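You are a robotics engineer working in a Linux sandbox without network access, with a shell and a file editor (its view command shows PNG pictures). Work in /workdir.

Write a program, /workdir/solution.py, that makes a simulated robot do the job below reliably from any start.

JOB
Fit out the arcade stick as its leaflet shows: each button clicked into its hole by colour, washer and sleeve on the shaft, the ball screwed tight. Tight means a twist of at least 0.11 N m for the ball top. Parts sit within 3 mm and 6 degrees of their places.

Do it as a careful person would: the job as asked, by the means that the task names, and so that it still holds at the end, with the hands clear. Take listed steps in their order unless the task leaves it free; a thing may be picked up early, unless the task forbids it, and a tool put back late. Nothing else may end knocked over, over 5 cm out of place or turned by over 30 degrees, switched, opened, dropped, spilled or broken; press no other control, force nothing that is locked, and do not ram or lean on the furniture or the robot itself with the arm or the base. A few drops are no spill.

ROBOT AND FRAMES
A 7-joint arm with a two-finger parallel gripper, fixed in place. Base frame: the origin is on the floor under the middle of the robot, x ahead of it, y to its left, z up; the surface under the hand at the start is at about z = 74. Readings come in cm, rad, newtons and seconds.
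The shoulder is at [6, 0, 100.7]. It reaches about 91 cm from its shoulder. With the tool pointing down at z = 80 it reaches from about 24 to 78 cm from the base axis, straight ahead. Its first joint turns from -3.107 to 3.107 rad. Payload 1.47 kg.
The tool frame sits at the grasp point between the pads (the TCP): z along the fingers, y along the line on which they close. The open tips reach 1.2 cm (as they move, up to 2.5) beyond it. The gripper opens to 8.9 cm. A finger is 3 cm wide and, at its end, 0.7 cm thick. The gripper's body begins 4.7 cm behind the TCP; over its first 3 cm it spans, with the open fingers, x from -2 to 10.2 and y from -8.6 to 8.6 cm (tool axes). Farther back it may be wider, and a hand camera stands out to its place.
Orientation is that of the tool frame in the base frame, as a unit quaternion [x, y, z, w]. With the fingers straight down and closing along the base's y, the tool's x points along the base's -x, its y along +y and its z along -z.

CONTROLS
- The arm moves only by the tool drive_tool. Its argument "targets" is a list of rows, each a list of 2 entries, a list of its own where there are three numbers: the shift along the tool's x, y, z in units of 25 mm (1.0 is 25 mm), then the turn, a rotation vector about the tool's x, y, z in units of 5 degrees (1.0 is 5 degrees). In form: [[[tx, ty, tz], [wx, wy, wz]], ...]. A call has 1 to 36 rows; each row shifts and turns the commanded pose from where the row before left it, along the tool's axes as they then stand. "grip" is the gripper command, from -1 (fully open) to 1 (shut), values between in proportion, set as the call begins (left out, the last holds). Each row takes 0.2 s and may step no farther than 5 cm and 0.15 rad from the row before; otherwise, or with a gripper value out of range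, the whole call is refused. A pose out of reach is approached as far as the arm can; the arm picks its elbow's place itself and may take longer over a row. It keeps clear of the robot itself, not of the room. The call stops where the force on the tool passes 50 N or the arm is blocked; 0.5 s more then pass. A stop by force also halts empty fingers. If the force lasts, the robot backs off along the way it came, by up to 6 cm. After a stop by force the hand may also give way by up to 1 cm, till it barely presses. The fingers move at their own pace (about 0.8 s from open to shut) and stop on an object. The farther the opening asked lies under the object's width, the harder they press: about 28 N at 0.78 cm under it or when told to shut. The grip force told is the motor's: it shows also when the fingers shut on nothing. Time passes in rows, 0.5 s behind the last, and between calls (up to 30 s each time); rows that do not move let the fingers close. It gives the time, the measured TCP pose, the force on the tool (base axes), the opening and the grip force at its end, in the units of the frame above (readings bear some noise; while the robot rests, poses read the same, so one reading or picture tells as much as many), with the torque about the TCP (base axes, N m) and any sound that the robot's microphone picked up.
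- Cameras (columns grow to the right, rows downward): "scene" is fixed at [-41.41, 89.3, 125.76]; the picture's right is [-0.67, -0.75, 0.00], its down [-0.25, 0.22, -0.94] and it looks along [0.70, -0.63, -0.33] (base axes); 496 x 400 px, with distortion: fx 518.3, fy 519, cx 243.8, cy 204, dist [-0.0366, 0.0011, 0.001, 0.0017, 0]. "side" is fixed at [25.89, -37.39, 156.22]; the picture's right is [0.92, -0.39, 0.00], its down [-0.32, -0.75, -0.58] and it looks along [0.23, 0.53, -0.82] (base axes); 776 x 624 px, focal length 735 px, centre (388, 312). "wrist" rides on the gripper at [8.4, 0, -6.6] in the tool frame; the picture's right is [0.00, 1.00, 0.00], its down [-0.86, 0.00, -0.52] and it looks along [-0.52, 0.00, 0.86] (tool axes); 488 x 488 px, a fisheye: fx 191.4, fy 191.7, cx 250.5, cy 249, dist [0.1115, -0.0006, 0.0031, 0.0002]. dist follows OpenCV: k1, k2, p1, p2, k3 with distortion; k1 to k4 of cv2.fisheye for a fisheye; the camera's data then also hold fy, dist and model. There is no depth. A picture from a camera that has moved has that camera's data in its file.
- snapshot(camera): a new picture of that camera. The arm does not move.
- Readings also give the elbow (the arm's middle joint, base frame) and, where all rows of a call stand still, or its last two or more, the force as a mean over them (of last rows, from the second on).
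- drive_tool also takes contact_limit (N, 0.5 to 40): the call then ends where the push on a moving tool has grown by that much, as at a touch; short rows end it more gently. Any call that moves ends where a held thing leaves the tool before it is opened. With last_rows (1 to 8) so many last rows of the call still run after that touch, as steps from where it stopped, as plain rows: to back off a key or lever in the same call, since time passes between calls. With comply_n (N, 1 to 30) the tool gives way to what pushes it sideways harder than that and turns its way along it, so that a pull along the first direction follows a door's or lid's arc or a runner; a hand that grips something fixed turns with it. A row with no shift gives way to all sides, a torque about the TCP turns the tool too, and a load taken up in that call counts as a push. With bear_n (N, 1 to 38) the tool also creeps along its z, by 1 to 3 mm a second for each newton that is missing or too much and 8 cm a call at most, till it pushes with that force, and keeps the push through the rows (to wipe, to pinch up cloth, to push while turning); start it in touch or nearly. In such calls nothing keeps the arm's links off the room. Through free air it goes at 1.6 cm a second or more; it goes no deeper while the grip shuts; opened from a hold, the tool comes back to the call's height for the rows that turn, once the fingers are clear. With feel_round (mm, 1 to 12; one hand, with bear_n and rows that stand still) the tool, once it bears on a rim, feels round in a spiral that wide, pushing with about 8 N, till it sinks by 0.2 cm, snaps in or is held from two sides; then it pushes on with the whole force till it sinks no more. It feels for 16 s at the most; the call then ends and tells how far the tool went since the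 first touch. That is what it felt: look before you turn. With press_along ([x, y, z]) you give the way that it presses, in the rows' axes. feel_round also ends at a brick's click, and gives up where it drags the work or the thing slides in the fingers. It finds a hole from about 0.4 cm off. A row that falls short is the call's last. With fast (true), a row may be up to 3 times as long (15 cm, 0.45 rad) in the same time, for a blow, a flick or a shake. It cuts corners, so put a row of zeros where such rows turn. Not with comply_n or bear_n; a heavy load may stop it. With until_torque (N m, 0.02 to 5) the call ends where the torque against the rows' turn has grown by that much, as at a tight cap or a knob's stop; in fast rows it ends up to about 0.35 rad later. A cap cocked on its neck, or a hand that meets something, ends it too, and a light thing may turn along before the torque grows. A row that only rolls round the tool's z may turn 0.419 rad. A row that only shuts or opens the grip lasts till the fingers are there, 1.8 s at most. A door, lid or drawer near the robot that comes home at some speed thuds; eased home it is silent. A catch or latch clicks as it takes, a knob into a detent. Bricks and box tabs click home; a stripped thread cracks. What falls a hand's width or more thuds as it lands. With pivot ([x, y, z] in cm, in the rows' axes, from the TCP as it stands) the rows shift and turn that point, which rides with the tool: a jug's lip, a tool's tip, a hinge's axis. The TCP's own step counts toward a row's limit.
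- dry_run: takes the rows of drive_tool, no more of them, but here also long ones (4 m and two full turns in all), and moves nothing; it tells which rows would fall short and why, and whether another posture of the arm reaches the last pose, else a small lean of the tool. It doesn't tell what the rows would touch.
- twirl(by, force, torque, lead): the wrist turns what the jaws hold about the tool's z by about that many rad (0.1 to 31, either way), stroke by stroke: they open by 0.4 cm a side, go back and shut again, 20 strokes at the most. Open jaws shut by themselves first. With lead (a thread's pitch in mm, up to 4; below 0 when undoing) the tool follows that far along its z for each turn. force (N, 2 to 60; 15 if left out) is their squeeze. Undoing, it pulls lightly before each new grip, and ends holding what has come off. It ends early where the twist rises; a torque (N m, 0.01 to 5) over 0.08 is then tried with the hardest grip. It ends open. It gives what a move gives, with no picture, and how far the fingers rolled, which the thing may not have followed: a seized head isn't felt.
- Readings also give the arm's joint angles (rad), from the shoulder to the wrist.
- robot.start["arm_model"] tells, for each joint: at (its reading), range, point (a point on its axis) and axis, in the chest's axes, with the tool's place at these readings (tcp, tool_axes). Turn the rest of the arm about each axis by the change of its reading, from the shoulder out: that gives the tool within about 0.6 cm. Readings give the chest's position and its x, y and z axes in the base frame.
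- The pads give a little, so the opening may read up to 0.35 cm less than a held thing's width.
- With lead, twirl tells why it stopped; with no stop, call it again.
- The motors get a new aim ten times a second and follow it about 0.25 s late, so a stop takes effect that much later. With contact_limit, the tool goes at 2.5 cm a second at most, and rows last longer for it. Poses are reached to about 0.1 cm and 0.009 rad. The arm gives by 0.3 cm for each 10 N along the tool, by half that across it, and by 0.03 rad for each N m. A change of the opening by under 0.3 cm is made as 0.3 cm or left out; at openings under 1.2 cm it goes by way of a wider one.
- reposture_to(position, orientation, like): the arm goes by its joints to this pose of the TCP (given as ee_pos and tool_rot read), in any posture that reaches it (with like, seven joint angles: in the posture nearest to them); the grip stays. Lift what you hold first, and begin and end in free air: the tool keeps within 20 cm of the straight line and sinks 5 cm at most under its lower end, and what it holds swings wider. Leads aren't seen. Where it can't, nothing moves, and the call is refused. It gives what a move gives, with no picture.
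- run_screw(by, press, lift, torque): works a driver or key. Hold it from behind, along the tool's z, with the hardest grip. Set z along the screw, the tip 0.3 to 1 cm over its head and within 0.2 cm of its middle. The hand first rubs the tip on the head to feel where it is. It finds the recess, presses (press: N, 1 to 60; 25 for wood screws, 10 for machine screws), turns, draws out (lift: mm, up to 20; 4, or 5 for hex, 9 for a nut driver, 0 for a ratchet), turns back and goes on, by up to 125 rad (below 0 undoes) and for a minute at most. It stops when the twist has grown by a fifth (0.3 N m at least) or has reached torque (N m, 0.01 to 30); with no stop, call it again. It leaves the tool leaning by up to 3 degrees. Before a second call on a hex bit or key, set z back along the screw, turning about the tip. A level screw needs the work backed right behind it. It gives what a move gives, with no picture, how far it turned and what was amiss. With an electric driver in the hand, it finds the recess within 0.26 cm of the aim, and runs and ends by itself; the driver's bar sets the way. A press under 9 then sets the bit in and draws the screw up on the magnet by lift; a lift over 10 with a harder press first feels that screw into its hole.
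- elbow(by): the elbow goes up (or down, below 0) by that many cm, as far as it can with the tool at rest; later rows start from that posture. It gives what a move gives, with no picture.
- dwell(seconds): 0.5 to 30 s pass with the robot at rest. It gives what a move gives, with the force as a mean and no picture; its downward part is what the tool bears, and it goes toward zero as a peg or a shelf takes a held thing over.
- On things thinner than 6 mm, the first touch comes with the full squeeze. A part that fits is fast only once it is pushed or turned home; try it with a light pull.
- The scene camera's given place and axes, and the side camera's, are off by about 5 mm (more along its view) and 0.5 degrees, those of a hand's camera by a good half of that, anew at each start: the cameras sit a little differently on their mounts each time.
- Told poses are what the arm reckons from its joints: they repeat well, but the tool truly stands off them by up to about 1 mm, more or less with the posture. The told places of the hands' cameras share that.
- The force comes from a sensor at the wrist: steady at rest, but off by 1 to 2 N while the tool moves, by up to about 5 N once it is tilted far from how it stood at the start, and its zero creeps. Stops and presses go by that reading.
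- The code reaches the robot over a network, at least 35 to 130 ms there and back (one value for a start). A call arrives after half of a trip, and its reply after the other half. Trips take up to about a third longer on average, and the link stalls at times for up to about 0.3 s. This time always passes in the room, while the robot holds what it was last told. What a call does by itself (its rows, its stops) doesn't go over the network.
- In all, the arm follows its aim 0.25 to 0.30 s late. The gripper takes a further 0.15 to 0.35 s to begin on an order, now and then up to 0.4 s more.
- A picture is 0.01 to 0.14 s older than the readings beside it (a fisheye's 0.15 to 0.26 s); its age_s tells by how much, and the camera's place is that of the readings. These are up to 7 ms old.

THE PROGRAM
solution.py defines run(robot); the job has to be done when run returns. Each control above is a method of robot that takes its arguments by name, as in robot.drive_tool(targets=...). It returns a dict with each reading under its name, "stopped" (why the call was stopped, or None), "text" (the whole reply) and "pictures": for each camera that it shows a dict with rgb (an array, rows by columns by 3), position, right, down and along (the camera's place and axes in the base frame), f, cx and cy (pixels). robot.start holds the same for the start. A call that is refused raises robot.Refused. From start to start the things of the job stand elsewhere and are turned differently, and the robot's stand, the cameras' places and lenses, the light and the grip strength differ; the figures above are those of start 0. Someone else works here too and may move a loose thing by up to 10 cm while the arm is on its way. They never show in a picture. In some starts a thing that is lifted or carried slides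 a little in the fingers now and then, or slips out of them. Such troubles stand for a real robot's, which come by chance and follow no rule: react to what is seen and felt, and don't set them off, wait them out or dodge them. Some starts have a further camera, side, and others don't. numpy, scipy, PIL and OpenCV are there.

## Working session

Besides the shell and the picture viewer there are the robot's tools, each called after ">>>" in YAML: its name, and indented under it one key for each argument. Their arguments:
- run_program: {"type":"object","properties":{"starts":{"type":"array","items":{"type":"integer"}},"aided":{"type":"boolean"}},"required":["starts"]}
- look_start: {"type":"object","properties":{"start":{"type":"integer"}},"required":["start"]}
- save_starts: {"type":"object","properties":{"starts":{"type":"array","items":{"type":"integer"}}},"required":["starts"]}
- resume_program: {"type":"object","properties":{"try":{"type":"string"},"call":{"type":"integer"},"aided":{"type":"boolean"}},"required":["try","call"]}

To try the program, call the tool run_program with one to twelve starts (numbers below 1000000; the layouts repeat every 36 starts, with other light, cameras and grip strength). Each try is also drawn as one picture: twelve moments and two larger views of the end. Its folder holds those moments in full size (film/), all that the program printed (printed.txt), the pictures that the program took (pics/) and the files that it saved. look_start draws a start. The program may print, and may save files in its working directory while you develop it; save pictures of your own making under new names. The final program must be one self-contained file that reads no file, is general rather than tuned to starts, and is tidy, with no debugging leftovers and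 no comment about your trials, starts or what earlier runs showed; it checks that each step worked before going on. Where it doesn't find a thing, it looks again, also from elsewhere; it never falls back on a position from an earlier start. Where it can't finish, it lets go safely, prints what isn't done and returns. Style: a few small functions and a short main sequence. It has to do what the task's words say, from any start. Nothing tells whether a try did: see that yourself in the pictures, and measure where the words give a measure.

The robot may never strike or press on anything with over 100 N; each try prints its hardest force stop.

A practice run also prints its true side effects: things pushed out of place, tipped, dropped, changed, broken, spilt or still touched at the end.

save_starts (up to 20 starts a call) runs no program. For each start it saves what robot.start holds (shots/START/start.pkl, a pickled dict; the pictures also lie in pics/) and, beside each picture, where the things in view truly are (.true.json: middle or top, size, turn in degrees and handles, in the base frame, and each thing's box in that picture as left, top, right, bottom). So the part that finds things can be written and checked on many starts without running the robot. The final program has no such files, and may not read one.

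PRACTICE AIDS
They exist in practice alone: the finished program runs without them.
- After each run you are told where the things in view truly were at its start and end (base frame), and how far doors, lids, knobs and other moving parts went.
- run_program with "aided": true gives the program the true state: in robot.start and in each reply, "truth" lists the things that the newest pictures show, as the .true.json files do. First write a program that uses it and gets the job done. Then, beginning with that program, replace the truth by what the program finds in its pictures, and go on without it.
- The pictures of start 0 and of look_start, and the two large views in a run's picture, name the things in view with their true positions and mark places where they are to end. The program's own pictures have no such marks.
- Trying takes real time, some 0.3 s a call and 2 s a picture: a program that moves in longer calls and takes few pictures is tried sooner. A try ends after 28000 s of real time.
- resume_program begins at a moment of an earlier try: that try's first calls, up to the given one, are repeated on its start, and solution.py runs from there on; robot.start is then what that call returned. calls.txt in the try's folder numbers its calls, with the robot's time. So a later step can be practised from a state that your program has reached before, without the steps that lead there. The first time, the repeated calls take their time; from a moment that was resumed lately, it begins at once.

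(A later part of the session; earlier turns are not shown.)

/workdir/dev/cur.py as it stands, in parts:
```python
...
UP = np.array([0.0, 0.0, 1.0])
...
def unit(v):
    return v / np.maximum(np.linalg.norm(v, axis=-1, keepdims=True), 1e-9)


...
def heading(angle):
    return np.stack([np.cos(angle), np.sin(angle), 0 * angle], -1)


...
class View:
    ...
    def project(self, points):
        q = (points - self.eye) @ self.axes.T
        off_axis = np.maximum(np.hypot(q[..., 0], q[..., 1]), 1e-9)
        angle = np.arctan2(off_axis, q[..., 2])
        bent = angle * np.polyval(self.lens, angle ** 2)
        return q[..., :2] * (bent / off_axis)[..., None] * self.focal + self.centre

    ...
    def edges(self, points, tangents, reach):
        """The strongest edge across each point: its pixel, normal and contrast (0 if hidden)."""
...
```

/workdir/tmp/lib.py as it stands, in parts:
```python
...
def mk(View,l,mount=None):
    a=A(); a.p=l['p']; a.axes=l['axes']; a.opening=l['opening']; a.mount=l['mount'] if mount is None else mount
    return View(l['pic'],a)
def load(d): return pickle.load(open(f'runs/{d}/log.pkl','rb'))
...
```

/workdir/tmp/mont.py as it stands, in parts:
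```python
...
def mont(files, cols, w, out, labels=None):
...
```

View /workdir/start0/pics/000_side.png

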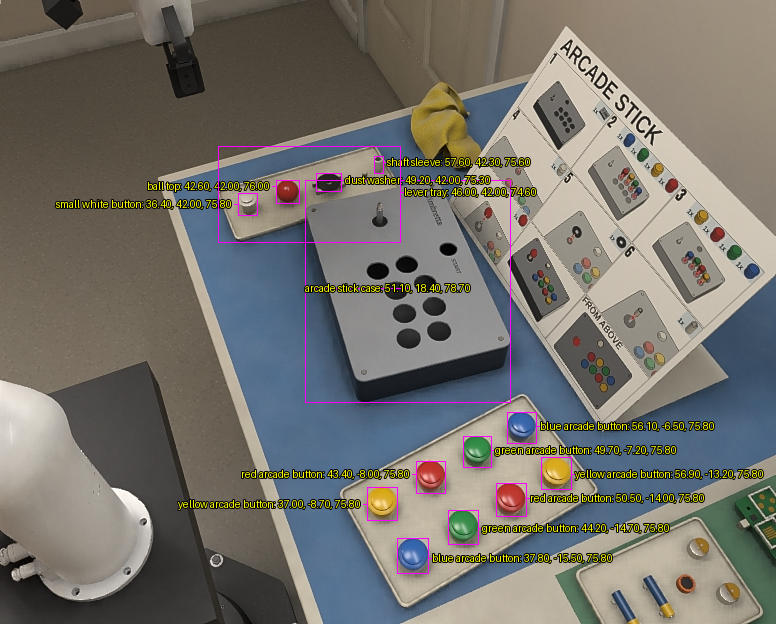

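```bash
cd /workdir && cat tmp/t9.py tmp/mont.py && cat runs/007_start2/printed.txt | head -70 && python3 - <<'E'
import json
t=json.load(open('shots/4/pics/000_side.true.json')) if __import__('os').path.exists('shots/4/pics/000_side.true.json') else None
import glob
print(glob.glob('shots/4/pics/*'))
t=json.load(open(glob.glob('shots/4/pics/*scene.true.json')[0]))
for o in (t if isinstance(t,list) else t.get('things',t)): print(o)
E
```

```text
from lib import *
import cur as M
from cur import *
def best(L):
    z=[l for l in L if l['tag']=='over'][0]['case']; case=Case(); case.pose=z.copy()
    ls=[l for l in L if l['tag'] in('calib','survey')]
    views=[mk(View,l) for l in ls]
    def place(x, view, points):
        view.remount(x[4:10]); return Case.place(x, view, points)
    x=np.r_[z,L[-1]['mount']]; spread = np.array([2, 2, 0.005, 0.1, 0.5, 0.5, 1, 0.02, 0.02, 0.02])
    for k in range(2): x, sh = fit_edges(views, case.outline, place, x, spread,(4,3,2,1.5))
    return x,sh
KI={'small white button':WHITE,'dust washer':WASHER,'shaft sleeve':SLEEVE,'ball top':BALL}
if __name__=='__main__':
  ims=[]
  for s in (1,2,13):
    L=load(f'007_start{s}'); x,sh=best(L); print(s,x,sh.round(2)); pickle.dump(x,open(f'tmp/best{s}.pkl','wb'))
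    for i,l in enumerate(L):
        if l['tag']=='hover':
            k=KI.get(l['kind'],BUTTON); vs=[mk(View,L[i-1],x[4:]),mk(View,l,x[4:])]
            c=np.array(l['centre']); c[2]={WASHER:75.3,SLEEVE:75.6,BALL:75.85}.get(k,76.45)
            p=Part(k,c,UP).fitted(vs,[1,1,1,.001,.001,.001])
            h=L[i+1]; v=mk(View,h,x[4:]); c2=h['p']+h['axes']@(h['hold']+(p.centre-c)@l['axes']*[1,0,1])+ (UP*(c[2]-(l['centre'][2]-{WASHER:0,SLEEVE:0,BALL:.15}.get(k,-.65))))
            q=Part(k,c2,UP).fitted([v],[.3,.3,.01,.001,.001,.001],h['axes']); q2=Part(k,c2,UP).fitted([v],[.3,.3,.3,.001,.1,.001],h['axes'])
            print(l['kind'][:12].ljust(12),p.centre-c,round(p.score,2),'held',(q.centre-c2)@h['axes'],round(q.score,2),'free',(q2.centre-c2)@h['axes'],(q2.axis@h['axes'])[0].round(3),round(q2.score,2))
            if s==2 and (k is not BUTTON or 'yellow' in l['kind'] and len(ims)<3): ims+=[show(M,vs[0],p),show(M,vs[1],p),show(M,v,q,gain=2)]
  mont([ims[3*j+i] for i in range(3) for j in range(5)],5,330,'tmp/a.png')
import cv2, numpy as np, sys
def mont(files, cols, w, out, labels=None):
    ims=[]
    for i,f in enumerate(files):
        im=cv2.imread(f) if isinstance(f,str) else f
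        h=int(im.shape[0]*w/im.shape[1]); im=cv2.resize(im,(w,h),interpolation=cv2.INTER_AREA if w<im.shape[1] else cv2.INTER_CUBIC)
        cv2.putText(im,str(labels[i] if labels else i),(5,20),0,0.6,(0,255,255),2)
        ims.append(im)
    H=max(i.shape[0] for i in ims)
    ims=[cv2.copyMakeBorder(i,0,H-i.shape[0],0,0,0) for i in ims]
    while len(ims)%cols: ims.append(np.zeros_like(ims[0]))
    cv2.imwrite(out,np.vstack([np.hstack(ims[i:i+cols]) for i in range(0,len(ims),cols)]))
if __name__=='__main__':
    for k in range(4):
        r=list(range(9*k,9*k+9))
        mont([f'shots/{i}/pics/000_side.png' for i in r],3,660,f'tmp/side{k}.png',r)
    r=list(range(12))
    mont([f'shots/{i}/pics/000_wrist.png' for i in r],4,488,f'tmp/wr.png',r)
    mont([f'shots/{i}/pics/000_scene.png' for i in r],4,488,f'tmp/sc.png',r)
calib [ 4.8332e+01  1.4714e+01  7.9770e+01 -1.5760e+00  1.6500e-01 -4.0900e-01
 -5.7300e-01  1.5000e-02 -3.0000e-03 -5.0000e-03] [0.79 0.86 0.85 0.8  0.76]
red arcade button: rel yaw 1.80 tilt 0 room 1.3 t=53.7
  CASE MOVED?
True True [ 0.14581394 -0.06431401  0.          0.00259263]
  case d [ 0.146 -0.064  0.     0.003] depth 0.26 err [-0.05  0.02] stopped in row 5: the force on the tool changed by as much a
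  press snap 0.89 [-0.8, 0.0, 1.2]
yellow arcade button: rel yaw 1.80 tilt 0 room 1.3 t=92.4
  CASE MOVED?
True True [ 0.01745837 -0.0245001   0.         -0.00286373]
  case d [ 0.017 -0.025  0.    -0.003] depth 0.07 err [0.01 0.02] stopped in row 5: the force on the tool changed by as much a
  felt: depth 1.62 err [-0.16  0.01] stopped in row 3: it sank and bears again, or is held from two sides; the commanded pose i
  press snap 0.89 [-0.3, 0.1, 1.2]
green arcade button: rel yaw 1.80 tilt 0 room 1.2 t=135.9
  CASE MOVED?
True True [-0.03167662  0.00759762  0.          0.00230884]
  case d [-0.032  0.008  0.     0.002] depth 0.01 err [ 0.07 -0.02] stopped in row 4: the force on the tool changed by as much a
  felt: depth 1.57 err [-0.12 -0.  ] stopped in row 3: it sank and bears again, or is held from two sides; the commanded pose i
  press snap 0.89 [-0.9, -0.2, 1.6]
blue arcade button: rel yaw 1.65 tilt 0 room 1.3 t=181.3
  case d [-0.243  0.178  0.    -0.003] depth 0.68 err [ 0.09 -0.08] 
  press snap 0.88 [-0.2, 0.1, 0.7]
blue arcade button: rel yaw 1.65 tilt 0 room 5.4 t=213.2
  CASE MOVED?
True True [ 0.18288903 -0.19943282  0.          0.00124556]
  case d [ 0.183 -0.199  0.     0.001] depth 0.27 err [-0.01  0.05] stopped in row 6: the force on the tool changed by as much a
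  press snap 0.89 [-0.3, -0.1, 1.0]
green arcade button: rel yaw 1.65 tilt 0 room 1.3 t=253.4
  CASE MOVED?
True True [ 0.05396413 -0.0540117   0.          0.00036002]
  case d [ 0.054 -0.054  0.     0.   ] depth 0.18 err [-0.03  0.06] stopped in row 5: the force on the tool changed by as much a
  felt: depth 1.53 err [-0.12  0.08] stopped in row 3: it sank and bears again, or is held from two sides; the commanded pose i
  press snap 0.89 [-0.5, -0.3, 1.2]
red arcade button: rel yaw 1.65 tilt 0 room 3.2 t=297.3
  CASE MOVED?
True True [-0.03998691  0.03129447  0.          0.00103256]
  case d [-0.04   0.031  0.     0.001] depth 0.16 err [-0.    0.03] stopped in row 5: the force on the tool changed by as much a
  felt: depth 1.62 err [-0.17  0.06] stopped in row 3: it sank and bears again, or is held from two sides; the commanded pose i
  press snap 0.88 [-0.5, -0.1, 0.6]
yellow arcade button: rel yaw 1.65 tilt 0 room 6.7 t=339.2
  CASE MOVED?
True True [3.76154238e-02 2.58152318e-02 0.00000000e+00 3.72476585e-05]
  case d [0.038 0.026 0.    0.   ] depth 0.05 err [0.02 0.02] stopped in row 5: the force on the tool changed by as much a
  felt: depth 1.67 err [-0.18  0.01] stopped in row 3: it sank and bears again, or is held from two sides; the commanded pose i
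  press snap 0.87 [-0.4, 0.3, 1.0]
small white button: rel yaw 1.65 tilt 0 room 1.7 t=384.1
  CASE MOVED?
True True [-0.02170877 -0.01850342  0.          0.00038519]
  case d [-0.022 -0.019  0.     0.   ] depth 0.77 err [-0.01  0.02] 
  press snap 0.9 [-0.7, -0.4, 1.0]
dust washer: rel yaw 2.40 tilt 0 room 0.7 t=423.0
  case d [-0.099  0.098  0.    -0.007] depth 2.76 err [ 0.03 -0.01] 
shaft sleeve: rel yaw 1.65 tilt 0 room 3.7 t=450.6
  SLID lift [ 0.02  0.06 -0.18] {'name': 'shaft sleeve', 'centre': [53.3, 38.1, 79.7], 'size': [1.4, 1.4, 2.4], 'yaw': 96.0, 'tilt': 0, 'foot_top_z': [78.5, 80.9]} 1.4 snap
  CASE MOVED?
True True [ 0.14290881 -0.12735104  0.          0.00498325]
  case d [ 0.143 -0.127  0.     0.005] depth 0.92 err [0.05 0.02] stopped in row 8: the force on the tool changed by as much a
  felt: depth 3.44 err [-0.09  0.14] stopped in row 3: it sank and bears again, or is held from two sides; the commanded pose i
ball top: rel yaw 1.65 tilt 0 room 1.7 t=488.8
  CASE MOVED?
True True [-0.01610193  0.048467    0.          0.00016397]
  case d [-0.016  0.048  0.     0.   ] depth 0.29 err [-0.06  0.08] stopped in row 5: the force on the tool changed by as much a
  twirl 6.26 20.071 None snap
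  twirl 6.18 15.708 None snap
  twirl 6.21 1.833 the twist at the wrist rose to the torque asked for snap
['shots/4/pics/000_wrist.true.json', 'shots/4/pics/000_scene.png', 'shots/4/pics/000_side.true.json', 'shots/4/pics/000_wrist.json', 'shots/4/pics/000_scene.json', 'shots/4/pics/000_scene.true.json', 'shots/4/pics/000_wrist.png', 'shots/4/pics/000_side.json', 'shots/4/pics/000_side.png']
{'name': 'arcade stick case', 'centre': [24.9, 50.1, 78.7], 'size': [30.0, 20.0, 9.4], 'yaw': -52.0, 'tilt': 0, 'foot_top_z': [74.0, 83.4], 'box': [117, 192, 284, 304]}
{'name': 'dust washer', 'centre': [8.6, 68.0, 75.3], 'size': [3.8, 3.6, 0.2], 'yaw': -45.0, 'tilt': 0, 'foot_top_z': [75.2, 75.4], 'box': [125, 206, 140, 212]}
{'name': 'shaft sleeve', 'centre': [10.8, 80.7, 74.6], 'size': [1.4, 1.4, 2.4], 'yaw': -165.0, 'tilt': 90, 'foot_top_z': [73.7, 75.6], 'box': [149, 187, 155, 194]}
{'name': 'red arcade button', 'centre': [49.3, 29.6, 75.8], 'size': [3.3, 3.3, 2.9], 'yaw': -39.0, 'tilt': 0, 'foot_top_z': [74.4, 77.3], 'box': [329, 297, 350, 320]}
{'name': 'yellow arcade button', 'centre': [35.9, 24.0, 75.8], 'size': [3.3, 3.3, 2.9], 'yaw': -39.0, 'tilt': 0, 'foot_top_z': [74.4, 77.3], 'box': [245, 318, 267, 344]}
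{'name': 'green arcade button', 'centre': [45.2, 24.6, 75.8], 'size': [3.3, 3.3, 2.9], 'yaw': -39.0, 'tilt': 0, 'foot_top_z': [74.4, 77.3], 'box': [307, 316, 330, 341]}
{'name': 'blue arcade button', 'centre': [48.1, 38.8, 75.8], 'size': [3.3, 3.3, 2.9], 'yaw': -39.0, 'tilt': 0, 'foot_top_z': [74.4, 77.3], 'box': [313, 267, 332, 288]}
{'name': 'blue arcade button', 'centre': [41.2, 19.7, 75.8], 'size': [3.3, 3.3, 2.9], 'yaw': -39.0, 'tilt': 0, 'foot_top_z': [74.4, 77.3], 'box': [283, 337, 306, 364]}
{'name': 'green arcade button', 'centre': [44.0, 33.9, 75.8], 'size': [3.3, 3.3, 2.9], 'yaw': -39.0, 'tilt': 0, 'foot_top_z': [74.4, 77.3], 'box': [293, 282, 313, 304]}
{'name': 'red arcade button', 'centre': [40.0, 28.9, 75.8], 'size': [3.3, 3.3, 2.9], 'yaw': -39.0, 'tilt': 0, 'foot_top_z': [74.4, 77.3], 'box': [271, 299, 291, 323]}
{'name': 'yellow arcade button', 'centre': [53.3, 34.5, 75.8], 'size': [3.3, 3.3, 2.9], 'yaw': -39.0, 'tilt': 0, 'foot_top_z': [74.4, 77.3], 'box': [347, 280, 368, 302]}
{'name': 'small white button', 'centre': [-0.4, 59.0, 75.8], 'size': [2.7, 2.7, 2.9], 'yaw': -45.0, 'tilt': 0, 'foot_top_z': [74.4, 77.3], 'box': [75, 217, 89, 232]}
{'name': 'ball top', 'centre': [4.0, 63.4, 76.0], 'size': [3.5, 3.5, 3.2], 'yaw': -45.0, 'tilt': 0, 'foot_top_z': [74.4, 77.6], 'box': [100, 207, 115, 223]}
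{'name': 'lever tray', 'centre': [6.4, 65.8, 74.6], 'size': [11.0, 26.4, 1.2], 'yaw': -45.0, 'tilt': 0, 'foot_top_z': [74.0, 75.2], 'box': [57, 193, 168, 245]}
```

View /workdir/tmp/side1.png

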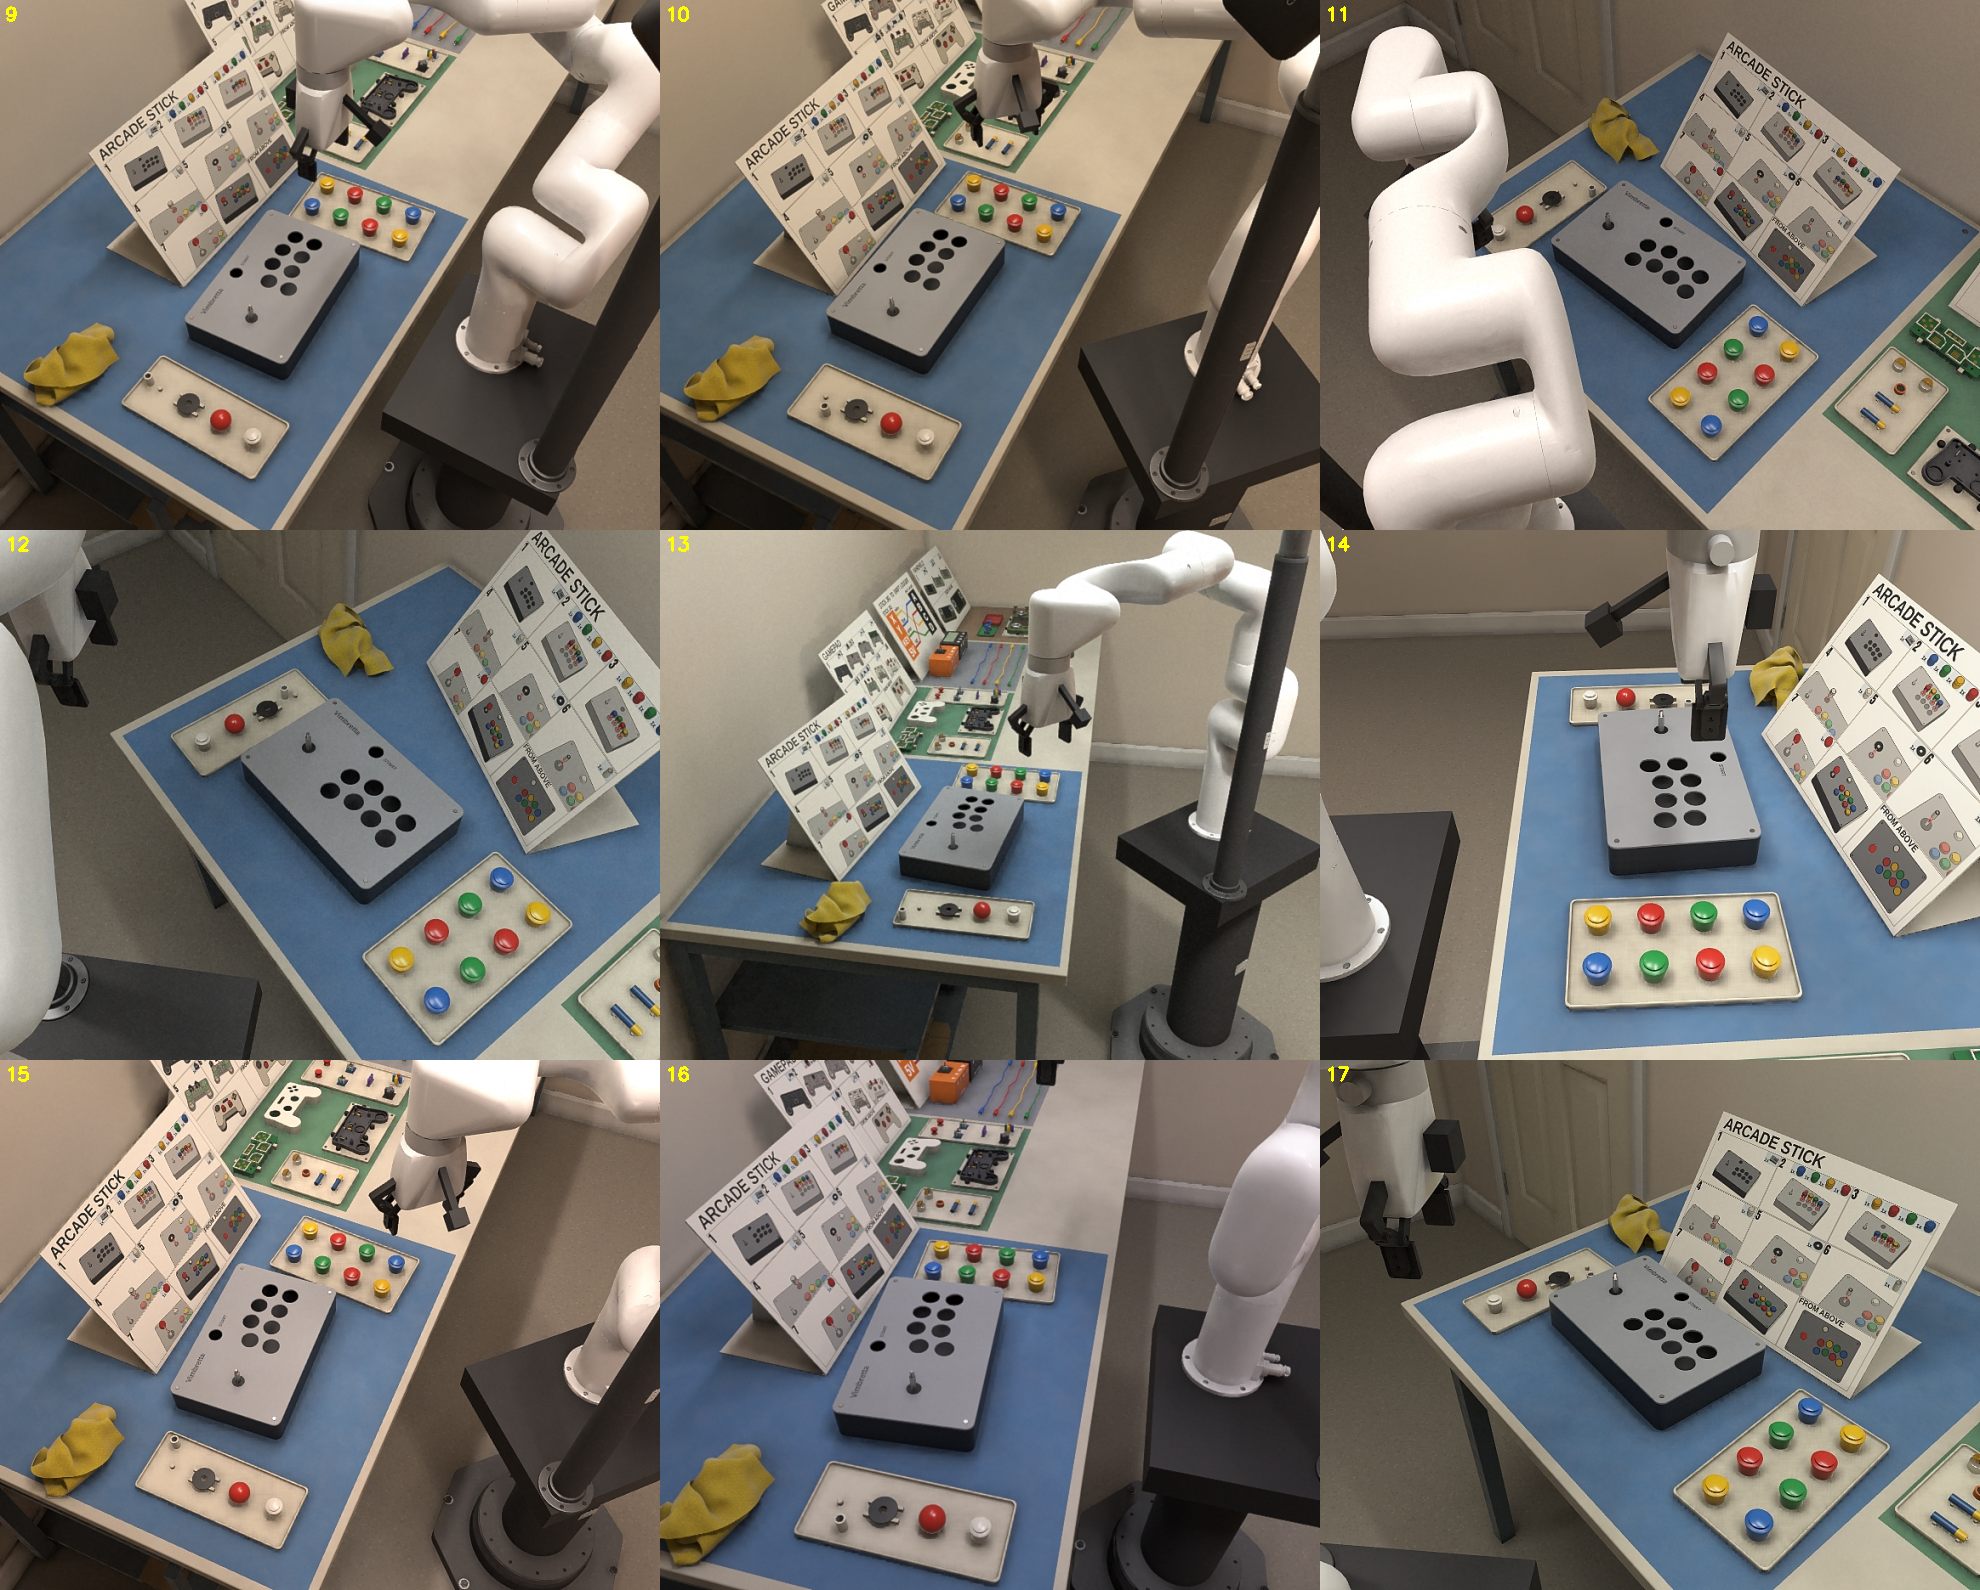

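View /workdir/tmp/side3.png

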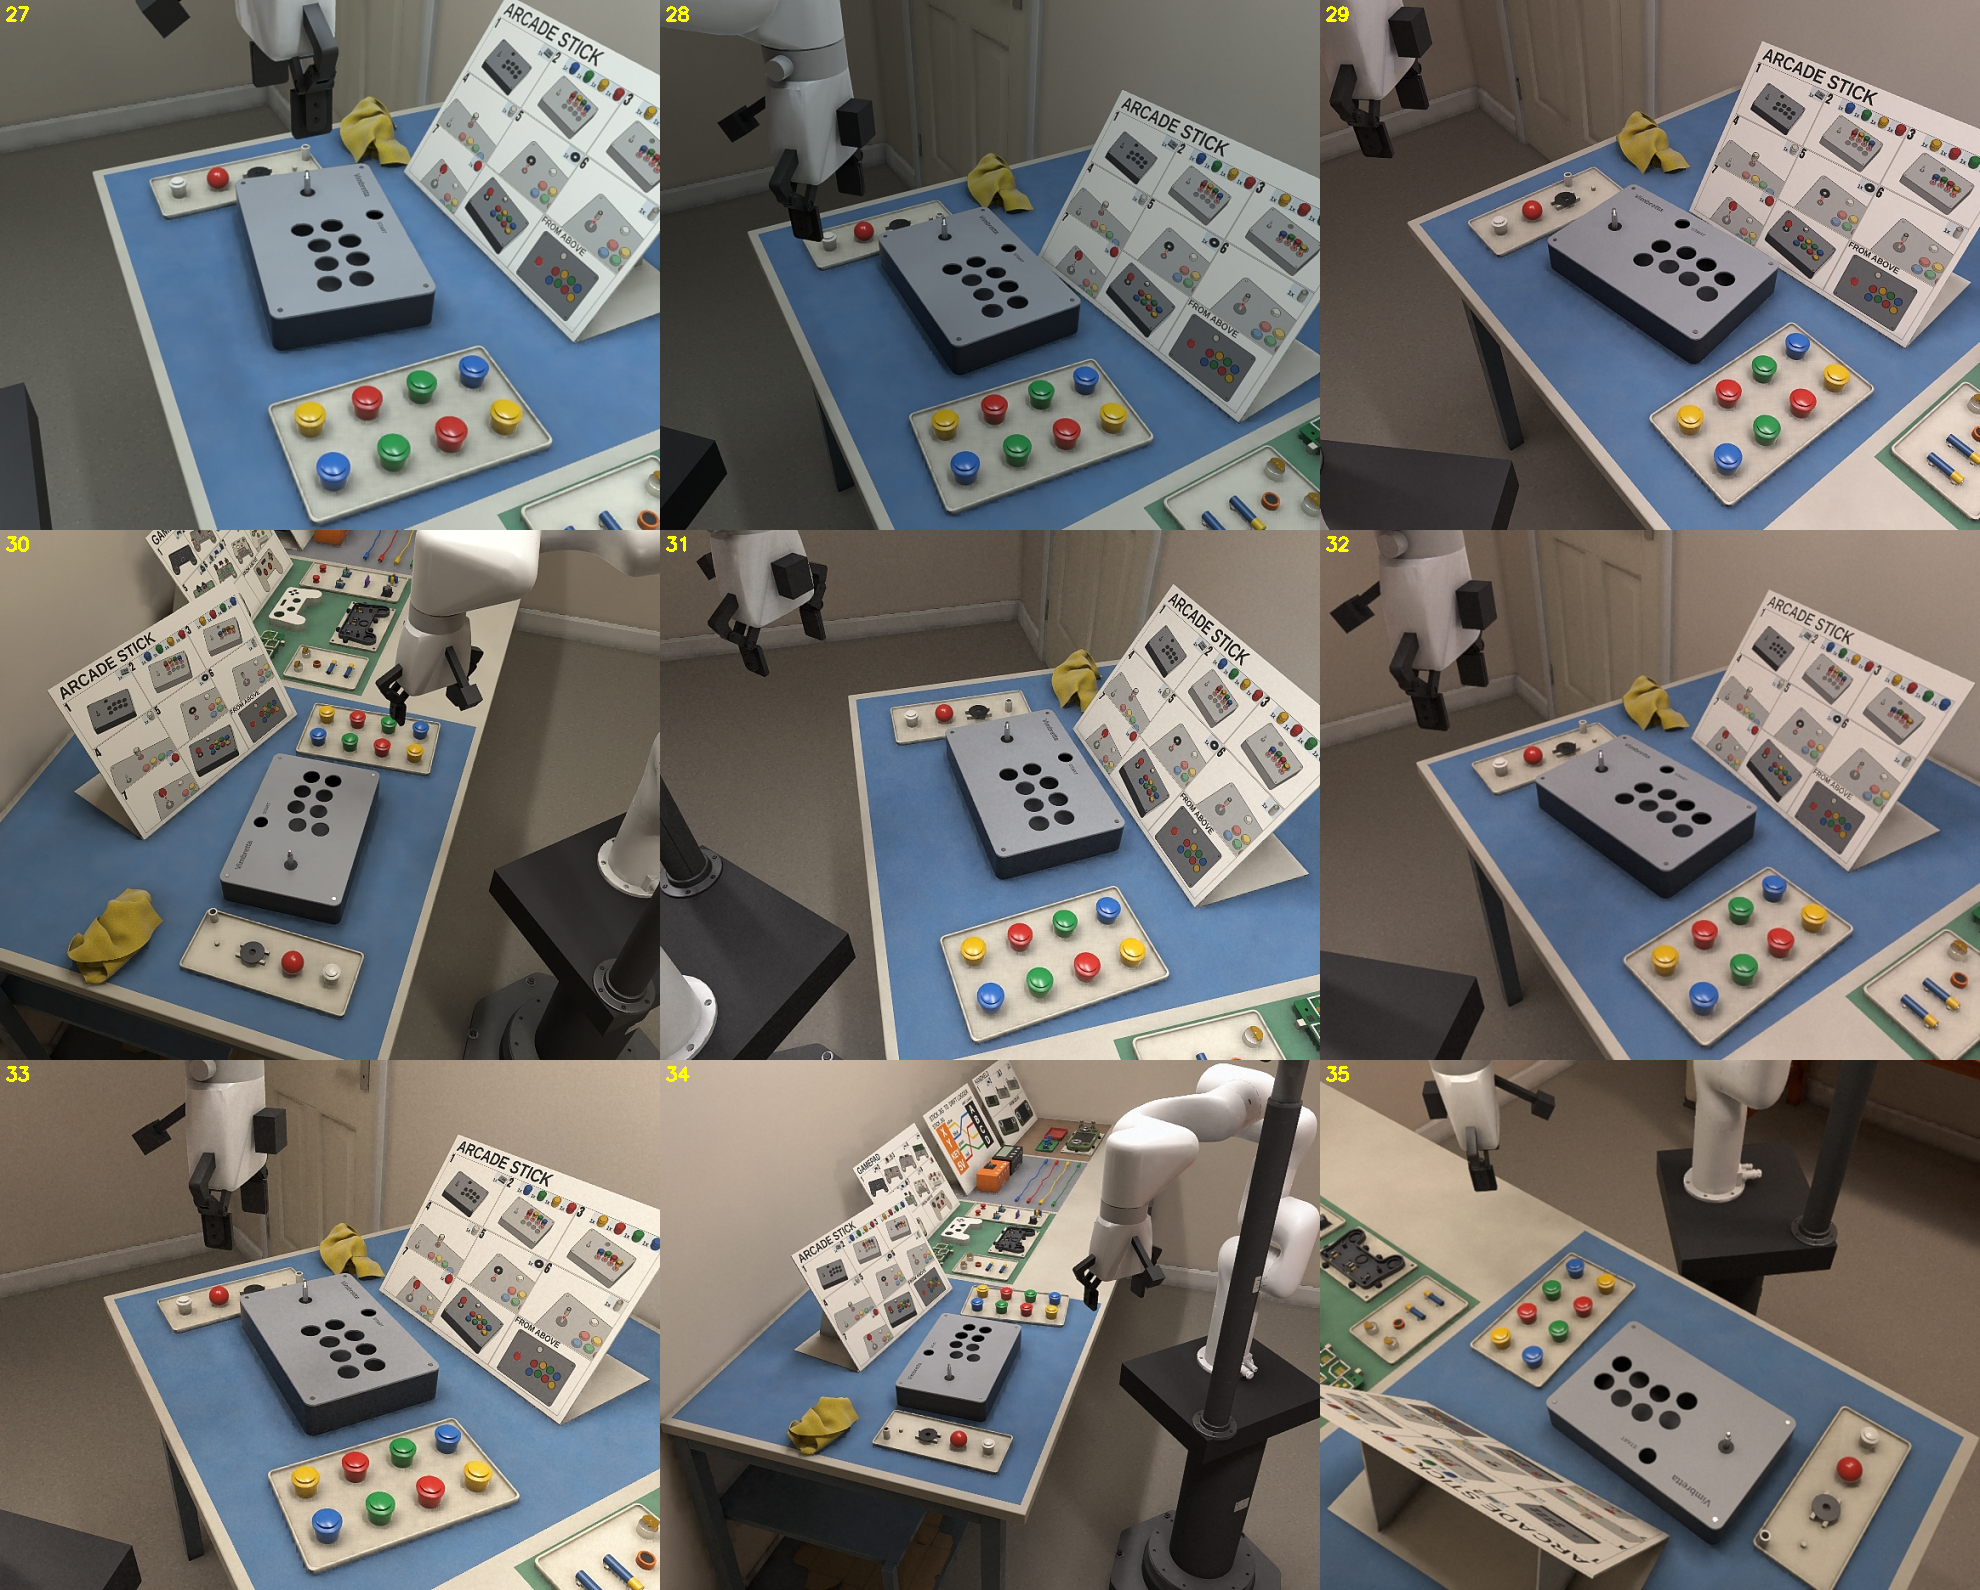

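```bash
cd /workdir && cat > tmp/t10.py <<'E'
from lib import *
import cur as M
from cur import *
def crop(v,c,half,size=400,gain=1.6):
    px=v.project(np.array(c)); w=int(half*191/np.linalg.norm(c-v.eye)*1.1)
    lo=np.clip((px-w).astype(int),0,487-2*w)
    im=v.rgb[lo[1]:lo[1]+2*w,lo[0]:lo[0]+2*w,::-1]
    im=255*(np.clip(im*gain/255,0,1))**0.8
    return cv2.resize(im.astype(np.uint8),(size,size),interpolation=cv2.INTER_CUBIC)
if __name__=='__main__':
  L=load('007_start2'); x=pickle.load(open('tmp/best2.pkl','rb'))
  rows=[[],[],[]]; seen=set()
  for i,l in enumerate(L):
    if l['tag']=='hover' and l['kind'] in ('yellow arcade button','small white button','dust washer','shaft sleeve','ball top') and l['kind'] not in seen:
        seen.add(l['kind']); c=np.array(l['centre'])
        rows[0].append(crop(mk(View,L[i-1],x[4:]),c,2.6,360)); rows[1].append(crop(mk(View,l,x[4:]),c,2.6,360))
        h=L[i+1]; rows[2].append(crop(mk(View,h,x[4:]),h['p']+h['axes']@(h['hold']+[0,0,.4]),2.6,360))
  mont(sum(rows,[]),5,360,'tmp/a.png')
E
python3 tmp/t10.py
```

```text
(no output)
```

View /workdir/tmp/a.png

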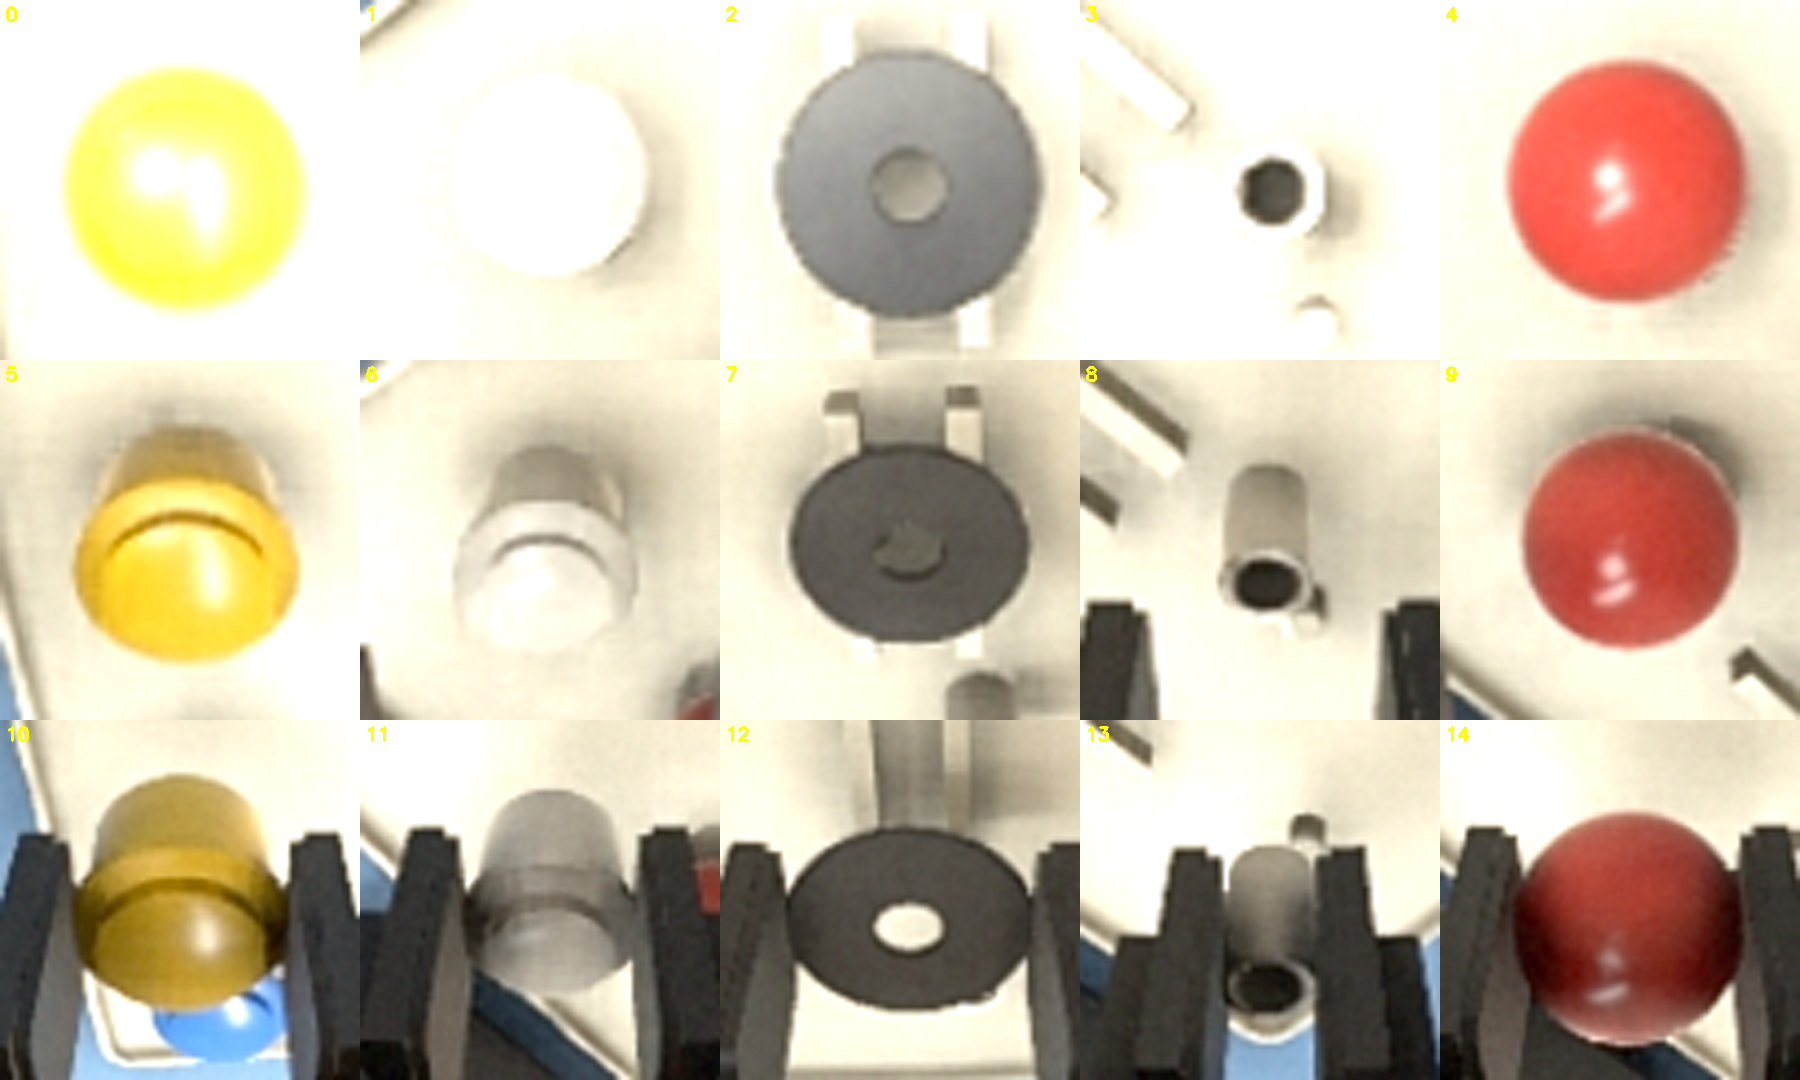

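```bash
cd /workdir && cat > tmp/t11.py <<'E'
from lib import *
import cur as M
from cur import *
from scipy.sparse import lil_matrix
def outline(profile, eye, rings, sides):
    prof=np.array(profile); P=[];T=[];I=[]
    ang=np.linspace(0,2*np.pi,40,endpoint=False)
    for i in rings:
        for a in ang: I.append((i,i,0,a))
    for i in sides:
        r=prof[i:i+2,0].mean(); sp=np.arccos(r/np.hypot(*eye[:2])) if np.hypot(*eye[:2])>r else None
        if sp is None: continue
        for s in (-1,1):
            for f in np.linspace(.1,.9,9): I.append((i,i+1,f,np.arctan2(eye[1],eye[0])+s*sp))
    I=np.array(I); pts=points(prof,I); tan=np.where((I[:,0]==I[:,1])[:,None],heading(I[:,3]+np.pi/2),UP)
    steps=np.arange(-4,4,.05); pr=pts[:,None]+unit(eye-pts)[:,None]*steps[:,None]
    solid=np.hypot(pr[...,0],pr[...,1])<np.interp(pr[...,2],prof[:,1],prof[:,0],left=0,right=0)-.02
    seen=~solid.any(1)
    return I[seen],tan[seen]
def points(prof,I):
    q=prof[I[:,0].astype(int)]*(1-I[:,2:3])+prof[I[:,1].astype(int)]*I[:,2:3]
    return q[:,:1]*heading(I[:,3])+q[:,1:]*UP
def run(match,prof,free,rings,sides,z0):
  prof=np.array(prof,float); inst=[]
  for s in (1,2,13):
    L=load(f'007_start{s}'); x=pickle.load(open(f'tmp/best{s}.pkl','rb'))
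    for i,l in enumerate(L):
        if l['tag']=='hover' and match in l['kind']:
            c=np.array(l['centre']); c[2]=z0+x[2]-79.8; h=L[i+1]
            zt=l['centre'][2]-{'washer':0,'sleeve':0,'ball':.15}.get(match,-.65)
            gp=h['hold']+(c[2]-zt)*UP@h['axes']
            inst.append(dict(c=c,vs=[mk(View,L[i-1],x[4:]),mk(View,l,x[4:]),mk(View,h,x[4:])],hold=gp,h=h))
  n=len(free); X=np.zeros(n+3*len(inst))
  def shape(X):
    p=prof.copy()
    for k,idx in enumerate(free):
        for j in idx: p[j]+=X[k]
    return p
  def cen(X,k,j):
    o=inst[k]; d=X[n+3*k:n+3*k+3]
    if j<2: return o['c']+[d[0],d[1],0]
    h=o['h']; return h['p']+h['axes']@(o['hold']+(np.array([d[0],d[1],0])@h['axes'])*[1,0,1]+[0,d[2],0])
  for reach in (3,2.5,2,1.5,1.5):
    marks=[]
    for k,o in enumerate(inst):
        for j,v in enumerate(o['vs']):
            c=cen(X,k,j); I,tan=outline(shape(X),v.eye-c,rings,sides)
            f,nr,ct=v.edges(c+points(shape(X),I),tan,reach); marks.append((k,j,v,I,f,nr,np.clip(ct/.06-.25,0,1)))
    def gaps(X):
        p=shape(X); return [((v.project(cen(X,k,j)+points(p,I))-f)*nr).sum(1) for k,j,v,I,f,nr,w in marks]
    def res(X): return np.concatenate([m[6]*np.sign(g)*np.sqrt(np.log1p((g/(.25*reach))**2)) for m,g in zip(marks,gaps(X))]+[X/.3])
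    X=least_squares(res,X,max_nfev=10).x
  G=gaps(X); print(match,shape(X).round(3).tolist())
  for j in range(3):
    out=[]
    for key in [(i,i) for i in rings]+[(i,i+1) for i in sides]:
        g=np.concatenate([g[(m[6]>.2)&(m[3][:,0]==key[0])&(m[3][:,1]==key[1])] for m,g in zip(marks,G) if m[1]==j])
        out.append(f'{key}: n={len(g)} '+(f'med {np.median(g):.2f} mad {np.median(abs(g)):.2f}' if len(g) else ''))
    print('  ',j,out)
  print('  y offs',X[n+2::3].round(2))
if __name__=='__main__':
  run('arcade',[(1.4,-2.05),(1.45,-.06),(1.65,-.05),(1.65,.08),(1.3,.3),(1.25,.55),(0.7,.76),(0,.85)],[[(0,0)],[(0,1)],[(1,0)],[(2,0),(3,0)],[(2,1),(1,1)],[(3,1)],[(5,0)],[(5,1)]],[0,2,3,5],[0],76.45)
  run('white',[(1.1,-2.05),(1.15,-.06),(1.35,-.05),(1.35,.08),(1.0,.3),(.98,.55),(0.5,.76),(0,.85)],[[(0,0)],[(0,1)],[(1,0)],[(2,0),(3,0)],[(2,1),(1,1)],[(3,1)],[(5,0)],[(5,1)]],[0,2,3,5],[0],76.45)
  run('washer',[(1.9,-.1),(1.9,.1)],[[(0,0),(1,0)],[(0,1)],[(1,1)]],[0,1],[],75.3)
E
time python3 tmp/t11.py
```

```text
arcade [[1.36, -2.016], [1.607, 0.126], [1.681, 0.136], [1.681, 0.187], [1.3, 0.3], [1.338, 0.624], [0.7, 0.76], [0.0, 0.85]]
   0 ['(0, 0): n=0 ', '(2, 2): n=960 med 0.00 mad 0.16', '(3, 3): n=960 med -0.05 mad 0.16', '(5, 5): n=0 ', '(0, 1): n=0 ']
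   1 ['(0, 0): n=414 med 0.05 mad 0.56', '(2, 2): n=351 med 0.15 mad 0.37', '(3, 3): n=661 med 0.01 mad 0.31', '(5, 5): n=203 med -0.16 mad 0.34', '(0, 1): n=41 med -0.02 mad 0.53']
   2 ['(0, 0): n=441 med -0.05 mad 0.29', '(2, 2): n=24 med 0.24 mad 0.30', '(3, 3): n=93 med 0.42 mad 0.45', '(5, 5): n=346 med 0.09 mad 0.37', '(0, 1): n=257 med -0.02 mad 0.25']
  y offs [ 0.07  0.11  0.13  0.12  0.1   0.12  0.08  0.14  0.06 -0.06 -0.01  0.02 -0.05  0.01  0.03  0.08 -0.02 -0.03 -0.01 -0.   -0.03 -0.   -0.04 -0.02]
white [[1.019, -1.878], [1.283, 0.193], [1.339, 0.203], [1.339, 0.234], [1.0, 0.3], [0.999, 0.785], [0.5, 0.76], [0.0, 0.85]]
   0 ['(0, 0): n=0 ', '(2, 2): n=120 med -0.00 mad 0.11', '(3, 3): n=120 med -0.03 mad 0.11', '(5, 5): n=0 ', '(0, 1): n=0 ']
   1 ['(0, 0): n=51 med 0.16 mad 0.61', '(2, 2): n=48 med 0.23 mad 0.64', '(3, 3): n=46 med 0.18 mad 0.62', '(5, 5): n=22 med 0.00 mad 0.39', '(0, 1): n=0 ']
   2 ['(0, 0): n=56 med -0.15 mad 0.35', '(2, 2): n=2 med -0.32 mad 0.32', '(3, 3): n=4 med 0.50 mad 0.50', '(5, 5): n=45 med -0.01 mad 0.65', '(0, 1): n=32 med 0.01 mad 0.22']
  y offs [ 0.13  0.09 -0.06]
washer [[1.913, 0.026], [1.913, 0.142]]
   0 ['(0, 0): n=106 med 0.06 mad 0.18', '(1, 1): n=117 med -0.03 mad 0.18']
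   1 ['(0, 0): n=60 med -0.12 mad 0.37', '(1, 1): n=74 med 0.13 mad 0.35']
   2 ['(0, 0): n=39 med 0.04 mad 0.19', '(1, 1): n=40 med -0.02 mad 0.14']
  y offs [ 0.15  0.11 -0.09]
real	0m18.089s
user	0m23.381s
sys	0m0.524s
```

```bash
cd /workdir && cat > tmp/t12.py <<'E'
from lib import *
import cur as M
from cur import *
ims=[]
for s in (1,13):
    L=load(f'007_start{s}')
    for l in L:
        if l['tag']=='survey': ims.append(l['pic']['rgb'][...,::-1].copy()); print(s,l['p'])
mont(ims,3,560,'tmp/a.png')
E
python3 tmp/t12.py; python3 - <<'E'
import json,glob,numpy as np
for s in range(36):
    T={}
    for f in glob.glob(f'/workdir/shots/{s}/pics/*.true.json'):
        for o in json.load(open(f)): T[(o['name'],tuple(o['centre']))]=o
    g=lambda n:[o for k,o in T.items() if k[0]==n]
    c=g('arcade stick case')[0]; a=np.radians(c['yaw']); R=np.array([[np.cos(a),-np.sin(a)],[np.sin(a),np.cos(a)]])
    loc=lambda o:((np.array(o['centre'][:2])-c['centre'][:2])@R).round(0).astype(int).tolist()
    r=lambda o:int(np.hypot(o['centre'][0]-6,o['centre'][1]))
    B=[o for k,o in T.items() if 'arcade button' in k[0]]
    sl=g('shaft sleeve')
    print(s,'case r',r(c),int(c['yaw']),'btn',np.min([loc(o) for o in B],0),np.max([loc(o) for o in B],0),min(map(r,B)),max(map(r,B)),'white',[(loc(o),r(o)) for o in g('small white button')],'sleeve',[(loc(o),r(o),o['centre'][2],o['tilt']) for o in sl])
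E
```

```text
1 [48.6   8.82 99.81]
1 [ 50.2  -15.39  91.77]
1 [47.05 32.79 91.98]
13 [33.76 52.   99.74]
13 [16.89 58.99 91.68]
13 [48.41 33.01 91.82]Traceback (most recent call last):
  File "<stdin>", line 5, in <module>
TypeError: string indices must be integers, not 'str'
```

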